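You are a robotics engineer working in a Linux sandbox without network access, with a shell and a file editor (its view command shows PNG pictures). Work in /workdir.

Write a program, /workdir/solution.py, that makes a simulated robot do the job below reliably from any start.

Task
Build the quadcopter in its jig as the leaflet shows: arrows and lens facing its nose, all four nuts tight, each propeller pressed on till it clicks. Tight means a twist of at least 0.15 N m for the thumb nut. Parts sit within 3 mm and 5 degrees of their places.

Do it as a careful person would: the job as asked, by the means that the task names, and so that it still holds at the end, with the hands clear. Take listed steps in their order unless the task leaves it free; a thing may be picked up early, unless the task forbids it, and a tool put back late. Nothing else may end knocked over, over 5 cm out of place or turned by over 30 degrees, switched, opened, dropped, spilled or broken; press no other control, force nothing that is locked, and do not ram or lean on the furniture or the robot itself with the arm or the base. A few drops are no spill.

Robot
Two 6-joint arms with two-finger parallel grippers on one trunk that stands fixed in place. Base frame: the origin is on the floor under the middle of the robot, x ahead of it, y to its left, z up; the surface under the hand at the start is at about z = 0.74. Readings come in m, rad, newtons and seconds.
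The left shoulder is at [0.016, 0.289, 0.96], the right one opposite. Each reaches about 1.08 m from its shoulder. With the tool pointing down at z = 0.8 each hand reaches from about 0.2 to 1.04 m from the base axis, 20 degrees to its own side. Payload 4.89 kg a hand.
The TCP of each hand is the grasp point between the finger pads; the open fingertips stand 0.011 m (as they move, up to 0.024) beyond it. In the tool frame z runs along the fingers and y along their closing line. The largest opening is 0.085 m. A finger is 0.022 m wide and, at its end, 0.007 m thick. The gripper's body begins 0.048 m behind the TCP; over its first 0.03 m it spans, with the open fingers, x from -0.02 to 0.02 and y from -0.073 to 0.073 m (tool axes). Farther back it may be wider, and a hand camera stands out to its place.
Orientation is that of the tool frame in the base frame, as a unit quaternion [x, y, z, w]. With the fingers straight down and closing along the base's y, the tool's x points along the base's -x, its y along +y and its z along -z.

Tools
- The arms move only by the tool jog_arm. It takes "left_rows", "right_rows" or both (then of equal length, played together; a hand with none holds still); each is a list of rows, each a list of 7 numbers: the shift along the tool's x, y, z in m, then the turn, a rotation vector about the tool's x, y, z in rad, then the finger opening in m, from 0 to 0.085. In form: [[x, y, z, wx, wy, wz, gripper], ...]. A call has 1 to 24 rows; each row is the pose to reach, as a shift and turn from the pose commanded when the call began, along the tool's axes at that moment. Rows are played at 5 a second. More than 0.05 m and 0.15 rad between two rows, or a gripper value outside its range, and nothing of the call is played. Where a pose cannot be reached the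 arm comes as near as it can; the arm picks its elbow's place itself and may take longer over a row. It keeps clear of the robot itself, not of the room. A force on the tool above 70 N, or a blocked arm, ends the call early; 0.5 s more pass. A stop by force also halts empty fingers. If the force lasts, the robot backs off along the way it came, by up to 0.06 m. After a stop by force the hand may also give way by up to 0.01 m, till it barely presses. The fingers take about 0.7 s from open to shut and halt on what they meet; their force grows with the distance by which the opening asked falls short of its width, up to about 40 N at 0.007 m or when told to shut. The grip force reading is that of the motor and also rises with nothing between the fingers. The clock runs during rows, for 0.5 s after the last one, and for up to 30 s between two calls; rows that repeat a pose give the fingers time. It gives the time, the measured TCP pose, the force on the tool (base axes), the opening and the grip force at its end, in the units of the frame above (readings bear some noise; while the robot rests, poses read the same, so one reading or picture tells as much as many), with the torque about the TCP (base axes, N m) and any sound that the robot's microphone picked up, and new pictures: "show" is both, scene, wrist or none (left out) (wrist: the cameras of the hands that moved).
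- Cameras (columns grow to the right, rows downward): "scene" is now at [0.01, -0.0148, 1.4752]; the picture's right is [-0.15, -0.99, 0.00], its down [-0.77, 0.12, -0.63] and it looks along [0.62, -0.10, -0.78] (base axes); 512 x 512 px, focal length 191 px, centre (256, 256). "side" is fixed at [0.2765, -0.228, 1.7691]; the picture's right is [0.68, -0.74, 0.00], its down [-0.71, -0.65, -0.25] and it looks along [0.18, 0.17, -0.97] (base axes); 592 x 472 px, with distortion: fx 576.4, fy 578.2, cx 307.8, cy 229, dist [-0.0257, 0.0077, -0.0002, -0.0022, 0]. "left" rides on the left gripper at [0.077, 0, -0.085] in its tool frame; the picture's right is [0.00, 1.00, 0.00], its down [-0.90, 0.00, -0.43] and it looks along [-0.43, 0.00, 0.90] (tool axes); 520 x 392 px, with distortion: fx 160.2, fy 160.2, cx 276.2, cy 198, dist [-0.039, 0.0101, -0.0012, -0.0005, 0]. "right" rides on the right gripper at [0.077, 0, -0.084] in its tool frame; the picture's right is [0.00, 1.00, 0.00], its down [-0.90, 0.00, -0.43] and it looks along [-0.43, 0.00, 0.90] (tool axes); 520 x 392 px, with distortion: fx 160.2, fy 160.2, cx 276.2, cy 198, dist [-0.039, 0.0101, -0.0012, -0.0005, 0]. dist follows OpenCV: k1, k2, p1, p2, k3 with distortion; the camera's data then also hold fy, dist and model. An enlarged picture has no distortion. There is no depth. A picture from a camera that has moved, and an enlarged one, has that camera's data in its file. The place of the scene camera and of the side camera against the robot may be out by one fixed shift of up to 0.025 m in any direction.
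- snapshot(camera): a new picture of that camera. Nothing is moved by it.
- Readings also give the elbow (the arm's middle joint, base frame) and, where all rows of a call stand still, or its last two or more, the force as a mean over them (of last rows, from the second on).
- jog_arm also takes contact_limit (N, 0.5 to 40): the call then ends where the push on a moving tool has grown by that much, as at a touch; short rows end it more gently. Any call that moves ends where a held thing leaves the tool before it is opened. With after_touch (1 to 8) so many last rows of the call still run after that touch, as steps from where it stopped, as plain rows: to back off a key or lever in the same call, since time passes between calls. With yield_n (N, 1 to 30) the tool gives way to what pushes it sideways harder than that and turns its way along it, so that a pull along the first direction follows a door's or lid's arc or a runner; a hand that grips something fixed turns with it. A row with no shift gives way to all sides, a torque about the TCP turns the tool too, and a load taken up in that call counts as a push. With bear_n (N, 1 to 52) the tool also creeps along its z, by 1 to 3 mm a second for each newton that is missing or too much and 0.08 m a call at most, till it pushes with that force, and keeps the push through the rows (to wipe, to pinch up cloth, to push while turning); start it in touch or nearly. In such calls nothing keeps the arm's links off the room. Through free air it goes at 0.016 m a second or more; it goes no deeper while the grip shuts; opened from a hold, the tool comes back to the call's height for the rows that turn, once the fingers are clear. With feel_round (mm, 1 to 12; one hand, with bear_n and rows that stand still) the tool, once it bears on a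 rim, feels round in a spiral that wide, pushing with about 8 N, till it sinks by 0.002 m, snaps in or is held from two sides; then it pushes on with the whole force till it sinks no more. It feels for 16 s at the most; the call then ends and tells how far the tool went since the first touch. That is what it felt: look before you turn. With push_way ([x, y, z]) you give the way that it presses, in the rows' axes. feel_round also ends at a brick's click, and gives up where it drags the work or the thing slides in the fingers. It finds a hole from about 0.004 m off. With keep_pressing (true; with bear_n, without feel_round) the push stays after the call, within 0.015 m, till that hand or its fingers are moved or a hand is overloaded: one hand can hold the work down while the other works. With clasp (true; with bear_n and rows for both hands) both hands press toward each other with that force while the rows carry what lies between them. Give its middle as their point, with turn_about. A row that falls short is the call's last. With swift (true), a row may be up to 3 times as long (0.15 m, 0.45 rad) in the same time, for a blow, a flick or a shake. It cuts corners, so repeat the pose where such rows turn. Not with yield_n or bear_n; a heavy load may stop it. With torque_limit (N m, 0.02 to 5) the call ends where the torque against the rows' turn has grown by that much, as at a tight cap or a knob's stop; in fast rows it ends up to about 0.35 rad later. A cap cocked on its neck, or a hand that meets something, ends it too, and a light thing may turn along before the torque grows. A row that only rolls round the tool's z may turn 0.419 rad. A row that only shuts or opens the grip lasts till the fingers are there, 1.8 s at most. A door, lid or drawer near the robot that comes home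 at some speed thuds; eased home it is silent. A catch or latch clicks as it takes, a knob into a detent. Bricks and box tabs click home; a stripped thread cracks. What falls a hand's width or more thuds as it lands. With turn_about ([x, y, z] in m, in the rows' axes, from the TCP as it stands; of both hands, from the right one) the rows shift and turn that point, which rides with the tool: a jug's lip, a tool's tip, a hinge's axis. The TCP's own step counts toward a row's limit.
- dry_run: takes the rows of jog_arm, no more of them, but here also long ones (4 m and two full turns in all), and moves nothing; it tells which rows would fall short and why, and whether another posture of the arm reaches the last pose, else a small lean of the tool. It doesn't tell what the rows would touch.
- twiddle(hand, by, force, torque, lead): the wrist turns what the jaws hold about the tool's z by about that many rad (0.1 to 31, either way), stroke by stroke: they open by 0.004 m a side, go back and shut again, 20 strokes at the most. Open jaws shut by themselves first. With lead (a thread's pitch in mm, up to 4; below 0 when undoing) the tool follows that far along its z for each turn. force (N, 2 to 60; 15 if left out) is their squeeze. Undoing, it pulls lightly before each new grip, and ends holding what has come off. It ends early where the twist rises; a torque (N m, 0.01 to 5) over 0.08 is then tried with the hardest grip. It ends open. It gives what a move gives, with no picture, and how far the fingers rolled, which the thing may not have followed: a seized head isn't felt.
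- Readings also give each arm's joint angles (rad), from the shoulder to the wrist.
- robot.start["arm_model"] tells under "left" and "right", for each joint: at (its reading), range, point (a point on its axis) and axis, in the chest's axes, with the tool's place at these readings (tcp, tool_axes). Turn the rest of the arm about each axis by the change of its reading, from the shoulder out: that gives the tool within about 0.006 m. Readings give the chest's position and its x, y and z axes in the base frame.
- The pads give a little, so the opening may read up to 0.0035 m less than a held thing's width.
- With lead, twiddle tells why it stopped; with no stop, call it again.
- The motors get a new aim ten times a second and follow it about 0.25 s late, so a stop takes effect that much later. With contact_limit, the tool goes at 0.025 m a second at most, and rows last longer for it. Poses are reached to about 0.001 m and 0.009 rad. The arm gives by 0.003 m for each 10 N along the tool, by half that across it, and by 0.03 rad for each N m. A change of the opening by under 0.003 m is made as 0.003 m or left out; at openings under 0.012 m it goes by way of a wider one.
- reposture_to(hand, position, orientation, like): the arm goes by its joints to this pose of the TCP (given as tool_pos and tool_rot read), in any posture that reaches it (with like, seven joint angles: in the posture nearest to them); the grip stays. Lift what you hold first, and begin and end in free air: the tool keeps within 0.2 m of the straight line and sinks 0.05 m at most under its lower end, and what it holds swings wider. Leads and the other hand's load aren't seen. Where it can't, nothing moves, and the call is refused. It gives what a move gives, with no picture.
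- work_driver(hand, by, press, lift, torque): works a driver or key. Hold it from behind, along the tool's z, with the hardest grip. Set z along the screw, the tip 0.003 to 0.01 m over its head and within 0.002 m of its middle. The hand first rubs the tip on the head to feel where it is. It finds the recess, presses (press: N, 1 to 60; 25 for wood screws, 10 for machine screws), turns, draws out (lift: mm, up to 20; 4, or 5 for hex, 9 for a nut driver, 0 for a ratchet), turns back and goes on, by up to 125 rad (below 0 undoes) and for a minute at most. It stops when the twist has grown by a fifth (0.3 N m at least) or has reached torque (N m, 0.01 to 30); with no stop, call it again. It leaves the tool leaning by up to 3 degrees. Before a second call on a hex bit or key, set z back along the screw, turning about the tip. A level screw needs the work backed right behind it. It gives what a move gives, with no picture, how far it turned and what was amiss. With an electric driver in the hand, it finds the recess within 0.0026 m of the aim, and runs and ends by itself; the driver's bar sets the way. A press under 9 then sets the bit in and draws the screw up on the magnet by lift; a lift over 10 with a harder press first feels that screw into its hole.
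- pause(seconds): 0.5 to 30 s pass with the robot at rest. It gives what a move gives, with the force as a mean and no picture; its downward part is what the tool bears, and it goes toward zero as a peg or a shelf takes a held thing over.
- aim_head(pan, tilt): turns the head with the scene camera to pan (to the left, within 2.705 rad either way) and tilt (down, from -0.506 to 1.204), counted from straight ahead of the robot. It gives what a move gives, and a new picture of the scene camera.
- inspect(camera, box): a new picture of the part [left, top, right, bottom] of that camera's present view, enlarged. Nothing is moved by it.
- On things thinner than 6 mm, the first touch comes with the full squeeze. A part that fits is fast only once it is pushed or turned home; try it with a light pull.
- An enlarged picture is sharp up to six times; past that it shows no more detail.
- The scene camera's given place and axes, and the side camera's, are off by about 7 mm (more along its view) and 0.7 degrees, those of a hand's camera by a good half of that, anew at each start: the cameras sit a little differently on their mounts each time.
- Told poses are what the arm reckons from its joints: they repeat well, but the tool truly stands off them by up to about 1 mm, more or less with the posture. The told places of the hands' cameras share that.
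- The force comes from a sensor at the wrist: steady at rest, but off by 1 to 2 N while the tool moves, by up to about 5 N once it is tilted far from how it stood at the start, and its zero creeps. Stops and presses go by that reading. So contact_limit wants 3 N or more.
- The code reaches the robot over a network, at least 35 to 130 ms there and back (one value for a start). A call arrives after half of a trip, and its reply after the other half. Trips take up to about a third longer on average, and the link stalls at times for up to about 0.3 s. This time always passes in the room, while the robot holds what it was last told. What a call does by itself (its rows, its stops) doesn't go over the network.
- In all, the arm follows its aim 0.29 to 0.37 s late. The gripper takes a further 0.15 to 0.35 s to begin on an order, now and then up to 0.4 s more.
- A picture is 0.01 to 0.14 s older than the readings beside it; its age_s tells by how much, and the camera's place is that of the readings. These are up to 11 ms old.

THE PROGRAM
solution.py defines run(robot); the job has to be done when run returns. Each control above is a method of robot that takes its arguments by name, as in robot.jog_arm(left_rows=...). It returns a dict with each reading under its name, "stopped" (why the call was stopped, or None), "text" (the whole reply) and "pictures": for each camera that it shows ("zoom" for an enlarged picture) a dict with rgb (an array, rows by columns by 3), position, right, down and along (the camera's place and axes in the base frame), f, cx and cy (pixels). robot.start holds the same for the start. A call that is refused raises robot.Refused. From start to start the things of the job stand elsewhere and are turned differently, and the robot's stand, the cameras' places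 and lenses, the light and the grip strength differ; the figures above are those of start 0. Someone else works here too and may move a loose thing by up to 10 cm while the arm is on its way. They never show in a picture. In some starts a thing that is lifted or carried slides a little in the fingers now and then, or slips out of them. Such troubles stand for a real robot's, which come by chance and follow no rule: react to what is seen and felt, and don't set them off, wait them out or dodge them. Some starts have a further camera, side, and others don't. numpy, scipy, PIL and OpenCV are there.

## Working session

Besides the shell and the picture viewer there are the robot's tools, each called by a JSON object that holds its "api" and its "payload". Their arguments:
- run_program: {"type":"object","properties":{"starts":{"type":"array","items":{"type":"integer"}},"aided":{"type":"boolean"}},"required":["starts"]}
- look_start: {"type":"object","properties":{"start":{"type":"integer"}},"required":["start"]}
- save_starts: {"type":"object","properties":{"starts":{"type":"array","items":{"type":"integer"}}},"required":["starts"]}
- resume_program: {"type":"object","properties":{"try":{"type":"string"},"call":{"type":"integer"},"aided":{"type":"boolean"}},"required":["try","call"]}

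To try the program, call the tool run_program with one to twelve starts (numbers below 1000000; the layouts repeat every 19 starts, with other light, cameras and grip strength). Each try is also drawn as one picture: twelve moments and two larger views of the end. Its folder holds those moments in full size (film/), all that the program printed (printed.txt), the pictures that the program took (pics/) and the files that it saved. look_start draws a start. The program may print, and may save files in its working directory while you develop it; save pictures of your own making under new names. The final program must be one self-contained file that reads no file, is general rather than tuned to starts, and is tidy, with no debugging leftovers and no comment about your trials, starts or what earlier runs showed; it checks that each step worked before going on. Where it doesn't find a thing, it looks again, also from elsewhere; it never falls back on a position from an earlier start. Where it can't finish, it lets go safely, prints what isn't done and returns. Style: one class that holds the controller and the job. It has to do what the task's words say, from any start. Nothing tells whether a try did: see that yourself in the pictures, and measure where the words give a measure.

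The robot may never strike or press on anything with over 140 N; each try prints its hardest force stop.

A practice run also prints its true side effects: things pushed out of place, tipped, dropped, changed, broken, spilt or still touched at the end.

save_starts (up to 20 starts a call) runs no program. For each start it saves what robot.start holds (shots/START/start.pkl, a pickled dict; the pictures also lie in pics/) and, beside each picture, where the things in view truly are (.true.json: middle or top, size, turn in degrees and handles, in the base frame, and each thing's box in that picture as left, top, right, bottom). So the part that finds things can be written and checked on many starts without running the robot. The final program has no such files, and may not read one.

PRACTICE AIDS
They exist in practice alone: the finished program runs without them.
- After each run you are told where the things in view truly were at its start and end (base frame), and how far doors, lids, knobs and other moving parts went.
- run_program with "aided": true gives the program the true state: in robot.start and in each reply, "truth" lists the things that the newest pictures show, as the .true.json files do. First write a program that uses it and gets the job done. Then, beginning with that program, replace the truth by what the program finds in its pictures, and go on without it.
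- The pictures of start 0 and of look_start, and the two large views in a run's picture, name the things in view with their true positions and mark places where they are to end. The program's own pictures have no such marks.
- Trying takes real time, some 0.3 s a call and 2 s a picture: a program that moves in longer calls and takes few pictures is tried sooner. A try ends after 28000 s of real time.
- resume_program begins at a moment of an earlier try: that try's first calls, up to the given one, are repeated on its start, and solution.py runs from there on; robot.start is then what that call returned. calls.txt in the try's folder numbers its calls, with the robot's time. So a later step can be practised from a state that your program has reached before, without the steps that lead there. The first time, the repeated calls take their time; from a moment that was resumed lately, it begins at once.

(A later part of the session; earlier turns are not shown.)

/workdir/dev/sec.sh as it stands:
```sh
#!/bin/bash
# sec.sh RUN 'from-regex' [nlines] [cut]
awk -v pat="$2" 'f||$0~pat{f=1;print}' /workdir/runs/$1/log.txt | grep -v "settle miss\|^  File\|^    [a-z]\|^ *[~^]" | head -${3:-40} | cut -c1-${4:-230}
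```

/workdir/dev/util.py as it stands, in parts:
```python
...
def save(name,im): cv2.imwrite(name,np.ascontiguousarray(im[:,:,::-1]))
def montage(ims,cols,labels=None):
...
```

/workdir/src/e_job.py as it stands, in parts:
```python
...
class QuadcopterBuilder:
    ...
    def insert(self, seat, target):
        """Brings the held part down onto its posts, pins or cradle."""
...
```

```bash
cd /workdir; dev/sec.sh 011_start39 "== front right nut" 22 200; for s in 38 39 40 41 42 43; do awk -v s=$s '/==/{n=$0;sub(/.*== /,"",n)} /inhand/{l=$0; gsub(/[\[\]]/," ",l); split(l,a," "); if (a[7]>1.2||a[7]<-1.2||a[5]>1.3||a[5]<-1.3||a[6]>1.3||a[6]<-1.3||a[9]>2.5||a[9]<-2.5||a[10]>2.5||a[10]<-2.5) print s, n, $0}' runs/011_start$s/log.txt; done | cut -c1-150; grep -c feel_round runs/011_start*/log.txt
```

```text
 915.8 c516  == front right nut
 915.8 c516    chose right thumb nut [-162.4 -259.1 -17.7] tilt 90.0 yaw 37.8 c0.89 s0.32 l0.25
 919.4 c518    reloc 1 thumb nut [-162.2 -259.4 -18.0] tilt 90.0 yaw -88.3 c0.90 s0.69 l0.53
 919.4 c520     # dry_run {} right hand would fall short: row 2, 3, 4, 5, 6, 7, 8 (row 2: the arm would meet the robot's body; short by 0.009 m and 0.07 rad; another posture of the arm reaches the las
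 919.4 c521     # dry_run {} right hand would fall short: row 2, 3, 4, 5, 6, 7, 8 (row 2: the arm would meet the robot's body; short by 0.009 m and 0.07 rad; another posture of the arm reaches the las
 919.4 c522    plan cost 25.1 MAT w19 open 28 tilt 5 head 0.01 tip [-0.5 -0.  15.1] -> [-44.6 -138.0 -3.9] tilt 90.0 yaw -87.1 tilt 5 head 0.01
 923.9 c524    reloc 2 thumb nut [-162.0 -259.5 -17.4] tilt 90.0 yaw -87.2 c0.88 s0.60 l0.40
 923.9 c525     # dry_run {} right hand would fall short: row 4, 5, 6, 7, 8, 9, 10, 11, 12, 13 (row 4: the arm would meet the robot's body; short by 0.002 m and 0.105 rad; another posture of the arm r
 923.9 c526     # dry_run {} right hand would fall short: row 4, 5, 6, 7, 8, 9, 10, 11, 12, 13 (row 4: the arm would meet the robot's body; short by 0.002 m and 0.105 rad; another posture of the arm r
 923.9 c527    plan cost 25.1 MAT w19 open 28 tilt 5 head 0.02 tip [-0.5 -0.  15.1] -> [-44.6 -138.0 -3.9] tilt 90.0 yaw -87.4 tilt 5 head 0.02
 929.4 c529    reloc 3 thumb nut [-162.0 -259.3 -17.8] tilt 89.9 yaw -84.8 c0.91 s0.58 l0.38
 929.4 c530     # dry_run {} right hand would fall short: row 3, 4, 5, 6, 7, 8, 9 (row 3: the arm would meet the robot's body; short by 0.004 m and 0.175 rad; another posture of the arm reaches the la
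 929.4 c531     # dry_run {} right hand would fall short: row 3, 4, 5, 6, 7, 8, 9 (row 3: the arm would meet the robot's body; short by 0.004 m and 0.175 rad; another posture of the arm reaches the la
 929.4 c532    plan cost 25.1 MAT w19 open 28 tilt 5 head 0.02 tip [-0.5 -0.  15.1] -> [-44.6 -138.0 -3.9] tilt 90.0 yaw -87.5 tilt 5 head 0.02
 942.6 c538    taken F[ 0.5  0.4 -0.9] w19.3 g38
 945.2 c540    inhand d [-0.6 -0.7  0. ] [0.  0.5 0.6] frame d [0. 0. 0.] sup 0.00 own c0.89 s0.85
 949.5 c542     # jog_arm {'contact_limit': 4} stopped in row 8 (right hand): touch tip z -5.5 F[0.8 0.4 0.2] w19.3 g39
 952.8 c544    set down thumb nut [-45.3 -137.9 -4.6] tilt 90.2 yaw -99.9 c0.89 s0.32 l0.38
 952.8 c544  == front right nut
 952.8 c544    chose right thumb nut [-45.3 -137.9 -4.6] tilt 90.2 yaw -99.9 c0.89 s0.32 l0.38
 955.4 c546    reloc 1 thumb nut [-46.4 -137.2 -4.8] tilt 90.0 yaw -87.5 c0.94 s0.66 l0.50
 955.4 c548    plan cost 24.1 MAT w19 open 28 tilt 5 head 0.02 tip [-1.  -0.   9.1] -> [-44.6 -138.0 -3.9] tilt 90.0 yaw -87.5 tilt 5 head 0.02
38 top plate  621.4 c396    inhand d [-0.2  0.4  3.7] [-0.  -0.9  0. ] frame d [0.  0.1 0. ] sup 0.21 own c0.68 s0.56
39 camera  413.0 c293    inhand d [-3.4 -0.4  2.2] [-0.  -0.7  0.2] frame d [1.9 0.7 0. ] sup 0.32 own c0.36 s0.53
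39 camera  458.8 c324    inhand d [-3.2 -0.5  4.8] [-0.1 -1.3  0. ] frame d [0.2 1.2 0. ] sup 0.18 own c1.35 s0.68
39 camera  500.1 c346    inhand d [-3.6 -0.4  4. ] [ 0.  -3.1  0.2] frame d [ 0.7 -3.5 -0. ] sup 0.32 own c1.29 s0.66
40 front left sleeve  471.1 c309    inhand d [-1.7 -0.5  2.2] [ 0.   1.7 -0.1] frame d [-0.9 -0.  -0. ] sup 0.63 own c0.96 s0.63
40 rear right sleeve  548.2 c364    inhand d [-0.1 -1.1 -0. ] [ 0.   3.5 -0.2] frame d [-0.4 -0.4  0. ] sup 0.48 own c0.96 s0.56
40 front left propeller 1496.8 c574    inhand d [-0.3  0.3 -0. ] [ 0.  -3.9  0.6] frame d [-0.3  0.4 -0. ] sup 0.30 own c0.75 s0.44
40 front left propeller 1520.6 c581    inhand d [-0.9 -0.1 -0. ] [ 0.  -2.7  0.7] frame d [ 0.1 -0.   0. ] sup 0.34 own c0.92 s0.47
41 front left arm  180.8 c121    inhand d [-1.9 -0.6  2.2] [-0.1 -2.   0.4] frame d [-0.9  0.  -0. ] sup 0.96 own c1.33 s0.70
41 flight controller  419.6 c281    inhand d [ 0.9 -0.7  2.1] [-0.   0.9  0.1] frame d [-0.4 -0.  -0. ] sup 0.52 own c0.88 s0.73
41 front left sleeve  566.5 c363    inhand d [-1.4 -0.6  2.1] [0.  1.  0.7] frame d [ 1.9 -0.3  0. ] sup 0.38 own c0.91 s0.71
42 camera  442.3 c293    inhand d [-1.9  0.2  0. ] [-0.1 -2.9 -0.4] frame d [-0.   0.1 -0. ] sup 0.46 own c1.08 s0.56
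43 flight controller  329.6 c220    inhand d [0.2 0.4 4.1] [0.  1.3 0.1] frame d [ 0.2 -0.3 -0. ] sup 0.50 own c0.85 s0.72
43 front left sleeve  480.1 c319    inhand d [-1.9  0.4  2.7] [-0.   2.4 -0. ] frame d [-0.2 -0.3 -0. ] sup 0.60 own c0.98 s0.62
43 front left nut  672.4 c436    inhand d [ 0.   0.5 -1.8] [ 0.  -1.3 -0.2] frame d [0.7 0.5 0. ] sup 0.21 own c0.88 s0.86
43 front left propeller 1421.3 c531    inhand d [-0.2  0.3  0. ] [-0.  -0.7  4.6] frame d [-0.  -0.5  0. ] sup 0.23 own c0.90 s0.36
runs/011_start38/log.txt:3
runs/011_start39/log.txt:1
runs/011_start40/log.txt:4
runs/011_start41/log.txt:1
runs/011_start42/log.txt:1
runs/011_start43/log.txt:3
```

```bash
cd /workdir; ls runs/011_start41/s019* runs/011_start41/s02[0-4]* | tr '\n' ' '; python - <<'P'
import sys;sys.path.insert(0,'dev')
from util import *
import glob
fs=sorted(glob.glob('runs/011_start41/s0193*')+glob.glob('runs/011_start41/s0195*')+glob.glob('runs/011_start41/s02[0-3]*loc_motor*'))[:6]
save('view/m.png',montage([cv2.imread(f)[:,:,::-1] for f in fs],2,[f[-25:] for f in fs]))
P
```

```text
runs/011_start41/s0193_id.jpg runs/011_start41/s0195_loc_motor_arm.jpg runs/011_start41/s0197_idno.jpg runs/011_start41/s0198_idno.jpg runs/011_start41/s0201_loc_motor_arm.jpg runs/011_start41/s0210_held_motor_arm.jpg runs/011_start41/s0218_seat_motor_arm.jpg runs/011_start41/s0221_loc_motor_arm.jpg runs/011_start41/s0225_loc_motor_arm.jpg runs/011_start41/s0236_held_motor_arm.jpg runs/011_start41/s0242_seat_motor_arm.jpg runs/011_start41/s0245_loc_speed_controller.jpg runs/011_start41/s0249_loc_speed_controller.jpg 
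```

View /workdir/view/m.png

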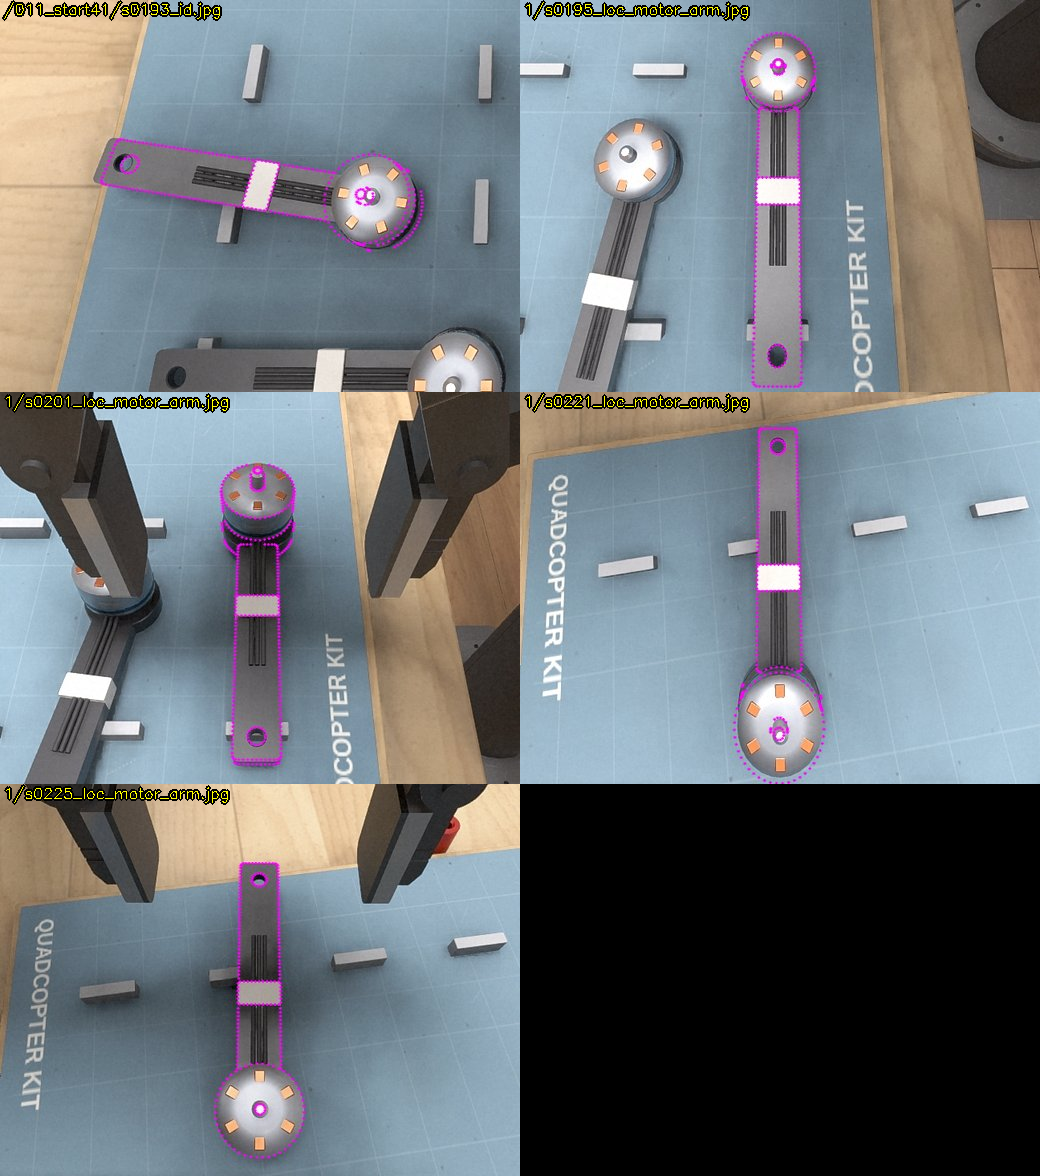

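```bash
cd /workdir; python - <<'P'
import sys;sys.path.insert(0,'dev')
from util import *
import glob
fs=glob.glob('runs/011_start43/s0220*')+glob.glob('runs/011_start38/s0396*')+glob.glob('runs/011_start41/s0281*')+glob.glob('runs/011_start41/s0121*')+glob.glob('runs/011_start39/s0293*')+glob.glob('runs/011_start39/s0324*')
save('view/m.png',montage([cv2.imread(f)[:,:,::-1] for f in fs],2,[f[-35:] for f in fs]))
P
dev/sec.sh 011_start39 "== camera" 52 170 | grep -v "dry_run\|identify"
```

```text
 382.9 c272  == camera
 382.9 c272    chose right camera [213.4 78.2 -26.1] tilt 0.0 yaw 31.7 c0.91 s0.32 l0.14
 386.3 c274    reloc 1 camera [214.8 78.3 -27.6] tilt 0.0 yaw 32.3 c0.87 s0.46 l0.05
 386.3 c277    plan cost 16.2 MAT w24 open 33 tilt 25 head 0.56 tip [5.2 0.  6.6] -> [20.2 -119.7 -13.8] tilt 0.0 yaw 22.7 tilt 25 head 0.39
 390.1 c279    reloc 2 camera [215.2 78.2 -28.6] tilt 0.0 yaw 32.2 c0.91 s0.47 l0.03
 390.1 c280    plan cost 17.2 MAT w24 open 33 tilt 20 head 0.56 tip [ 1.2  0.  15.6] -> [20.2 -119.7 -13.8] tilt 0.0 yaw 22.7 tilt 20 head 0.39
 395.4 c282    reloc 3 camera [215.0 78.3 -28.0] tilt 0.1 yaw 32.4 c0.81 s0.47 l0.10
 395.4 c283    plan cost 16.2 MAT w24 open 33 tilt 25 head 0.56 tip [5.2 0.  6.6] -> [20.2 -119.7 -13.8] tilt 0.0 yaw 22.7 tilt 25 head 0.39
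 409.8 c291    taken F[-0.4  0.2 -0.6] w24.1 g38
 413.0 c293    inhand d [-3.4 -0.4  2.2] [-0.  -0.7  0.2] frame d [1.9 0.7 0. ] sup 0.32 own c0.36 s0.53
 417.2 c295     # jog_arm {'contact_limit': 4} stopped in row 8 (right hand): touch tip z -10.5 F[0.3 1.1 1. ] w24.1 g38
 420.5 c297    set down camera [21.1 -119.1 -14.6] tilt 0.3 yaw 22.7 c0.91 s0.32 l0.10
 420.5 c297  == camera
 420.5 c297    chose right camera [21.1 -119.1 -14.6] tilt 0.3 yaw 22.7 c0.91 s0.32 l0.10
 422.8 c299  !! SETBACK in relocate : the camera is no longer where it was
 422.8 c299  RECOVER; last located camera [18.7 -120.0 -14.0] tilt 0.0 yaw 22.8 c0.38 s0.48 l0.06
 425.0 c305  == camera
 425.0 c305    chose right camera [18.5 -119.8 12.7] tilt 179.9 yaw -157.4 c1.26 s0.57 l0.11
 428.8 c307    reloc 1 camera [18.4 -120.0 13.5] tilt 180.0 yaw -157.3 c1.52 s0.63 l0.11
 428.8 c309    plan cost 29.4 MAT w27 open 36 tilt 55 head -1.18 tip [ 4.5  3.9 14.9] -> [-1.4 -122.8 -1.7] tilt 90.0 yaw -67.3 tilt 35 head 0.39
 432.1 c311    reloc 2 camera [18.5 -120.3 12.8] tilt 180.0 yaw -157.1 c1.41 s0.51 l0.16
 432.1 c312    plan cost 29.4 MAT w27 open 36 tilt 55 head -1.17 tip [ 4.5  3.9 14.9] -> [2.6 -122.8 -1.7] tilt 90.0 yaw -67.3 tilt 35 head 0.39
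 439.4 c314    reloc 3 camera [18.3 -120.2 13.5] tilt 180.0 yaw -157.3 c1.35 s0.52 l0.20
 439.4 c315    plan cost 29.4 MAT w27 open 36 tilt 55 head -1.18 tip [ 4.5  3.9 14.9] -> [-1.4 -122.8 -1.7] tilt 90.0 yaw -67.3 tilt 35 head 0.39
 452.1 c321    taken F[-0.5  0.1  0.2] w26.9 g38
 458.8 c324    inhand d [-3.2 -0.5  4.8] [-0.1 -1.3  0. ] frame d [0.2 1.2 0. ] sup 0.18 own c1.35 s0.68
 463.1 c326     # jog_arm {'contact_limit': 4} stopped in row 8 (right hand): touch tip z -8.6 F[0.5 1.1 0.8] w26.9 g38
 466.4 c328    set down camera [-1.2 -122.3 -1.8] tilt 89.7 yaw -67.4 c1.26 s0.57 l0.20
 466.4 c328  == camera
 466.4 c328    chose right camera [-1.2 -122.3 -1.8] tilt 89.7 yaw -67.4 c1.26 s0.57 l0.20
 470.1 c330    reloc 1 camera [-4.7 -122.9 -0.6] tilt 90.1 yaw -67.5 c1.43 s0.53 l0.14
 470.1 c332    plan cost 9.8 MAT w27 open 36 tilt 55 head 0.39 tip [ 4.5  0.7 12.6] -> [6.6 -117.8 -13.8] tilt 0.0 yaw -67.3 tilt 35 head 0.39
 475.7 c334    reloc 2 camera [-4.5 -122.9 -2.0] tilt 90.0 yaw -67.5 c1.31 s0.53 l0.36
 475.7 c335    plan cost 10.0 MAT w27 open 36 tilt 50 head 0.39 tip [ 4.5  1.  12.7] -> [6.6 -117.8 -13.8] tilt 0.0 yaw -67.3 tilt 40 head 0.39
 482.8 c337    reloc 3 camera [-4.6 -123.2 -1.4] tilt 90.1 yaw -67.2 c1.30 s0.51 l0.24
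 482.8 c338    plan cost 10.0 MAT w27 open 36 tilt 50 head 0.39 tip [ 4.5  1.  12.7] -> [6.6 -117.8 -13.8] tilt 0.0 yaw -67.3 tilt 40 head 0.39
 495.7 c344    taken F[ 1.5 -0.2  0.1] w27.2 g38
 500.1 c346    inhand d [-3.6 -0.4  4. ] [ 0.  -3.1  0.2] frame d [ 0.7 -3.5 -0. ] sup 0.32 own c1.29 s0.66
 504.4 c348     # jog_arm {'contact_limit': 4} stopped in row 8 (right hand): touch tip z -4.7 F[0.8 1.2 1. ] w27.2 g38
 507.7 c350    set down camera [6.3 -117.3 -13.6] tilt 0.1 yaw -67.6 c1.26 s0.57 l0.24
 507.7 c350  == camera
 507.7 c350    chose right camera [6.3 -117.3 -13.6] tilt 0.1 yaw -67.6 c1.26 s0.57 l0.24
 512.8 c352    reloc 1 camera [2.2 -118.8 -13.0] tilt 0.0 yaw -67.2 c1.57 s0.54 l0.11
 512.8 c354    plan cost 0.9 fit w24 open 33 tilt 0 head -1.17 tip [ 0.  0. 12.] -> [55.0 0.0 -0.0] tilt 0.0 yaw -0.0 tilt 0 head -0.00
 520.4 c357    reloc 2 camera [2.1 -118.8 -14.2] tilt 0.1 yaw -67.3 c1.42 s0.47 l0.18
 520.4 c358    plan cost 0.9 fit w24 open 33 tilt 0 head -1.18 tip [ 0.  0. 12.] -> [55.0 0.0 -0.0] tilt 0.0 yaw -0.0 tilt 0 head -0.00
 528.5 c361    reloc 3 camera [2.0 -118.9 -14.2] tilt 0.1 yaw -66.9 c1.34 s0.49 l0.17
```

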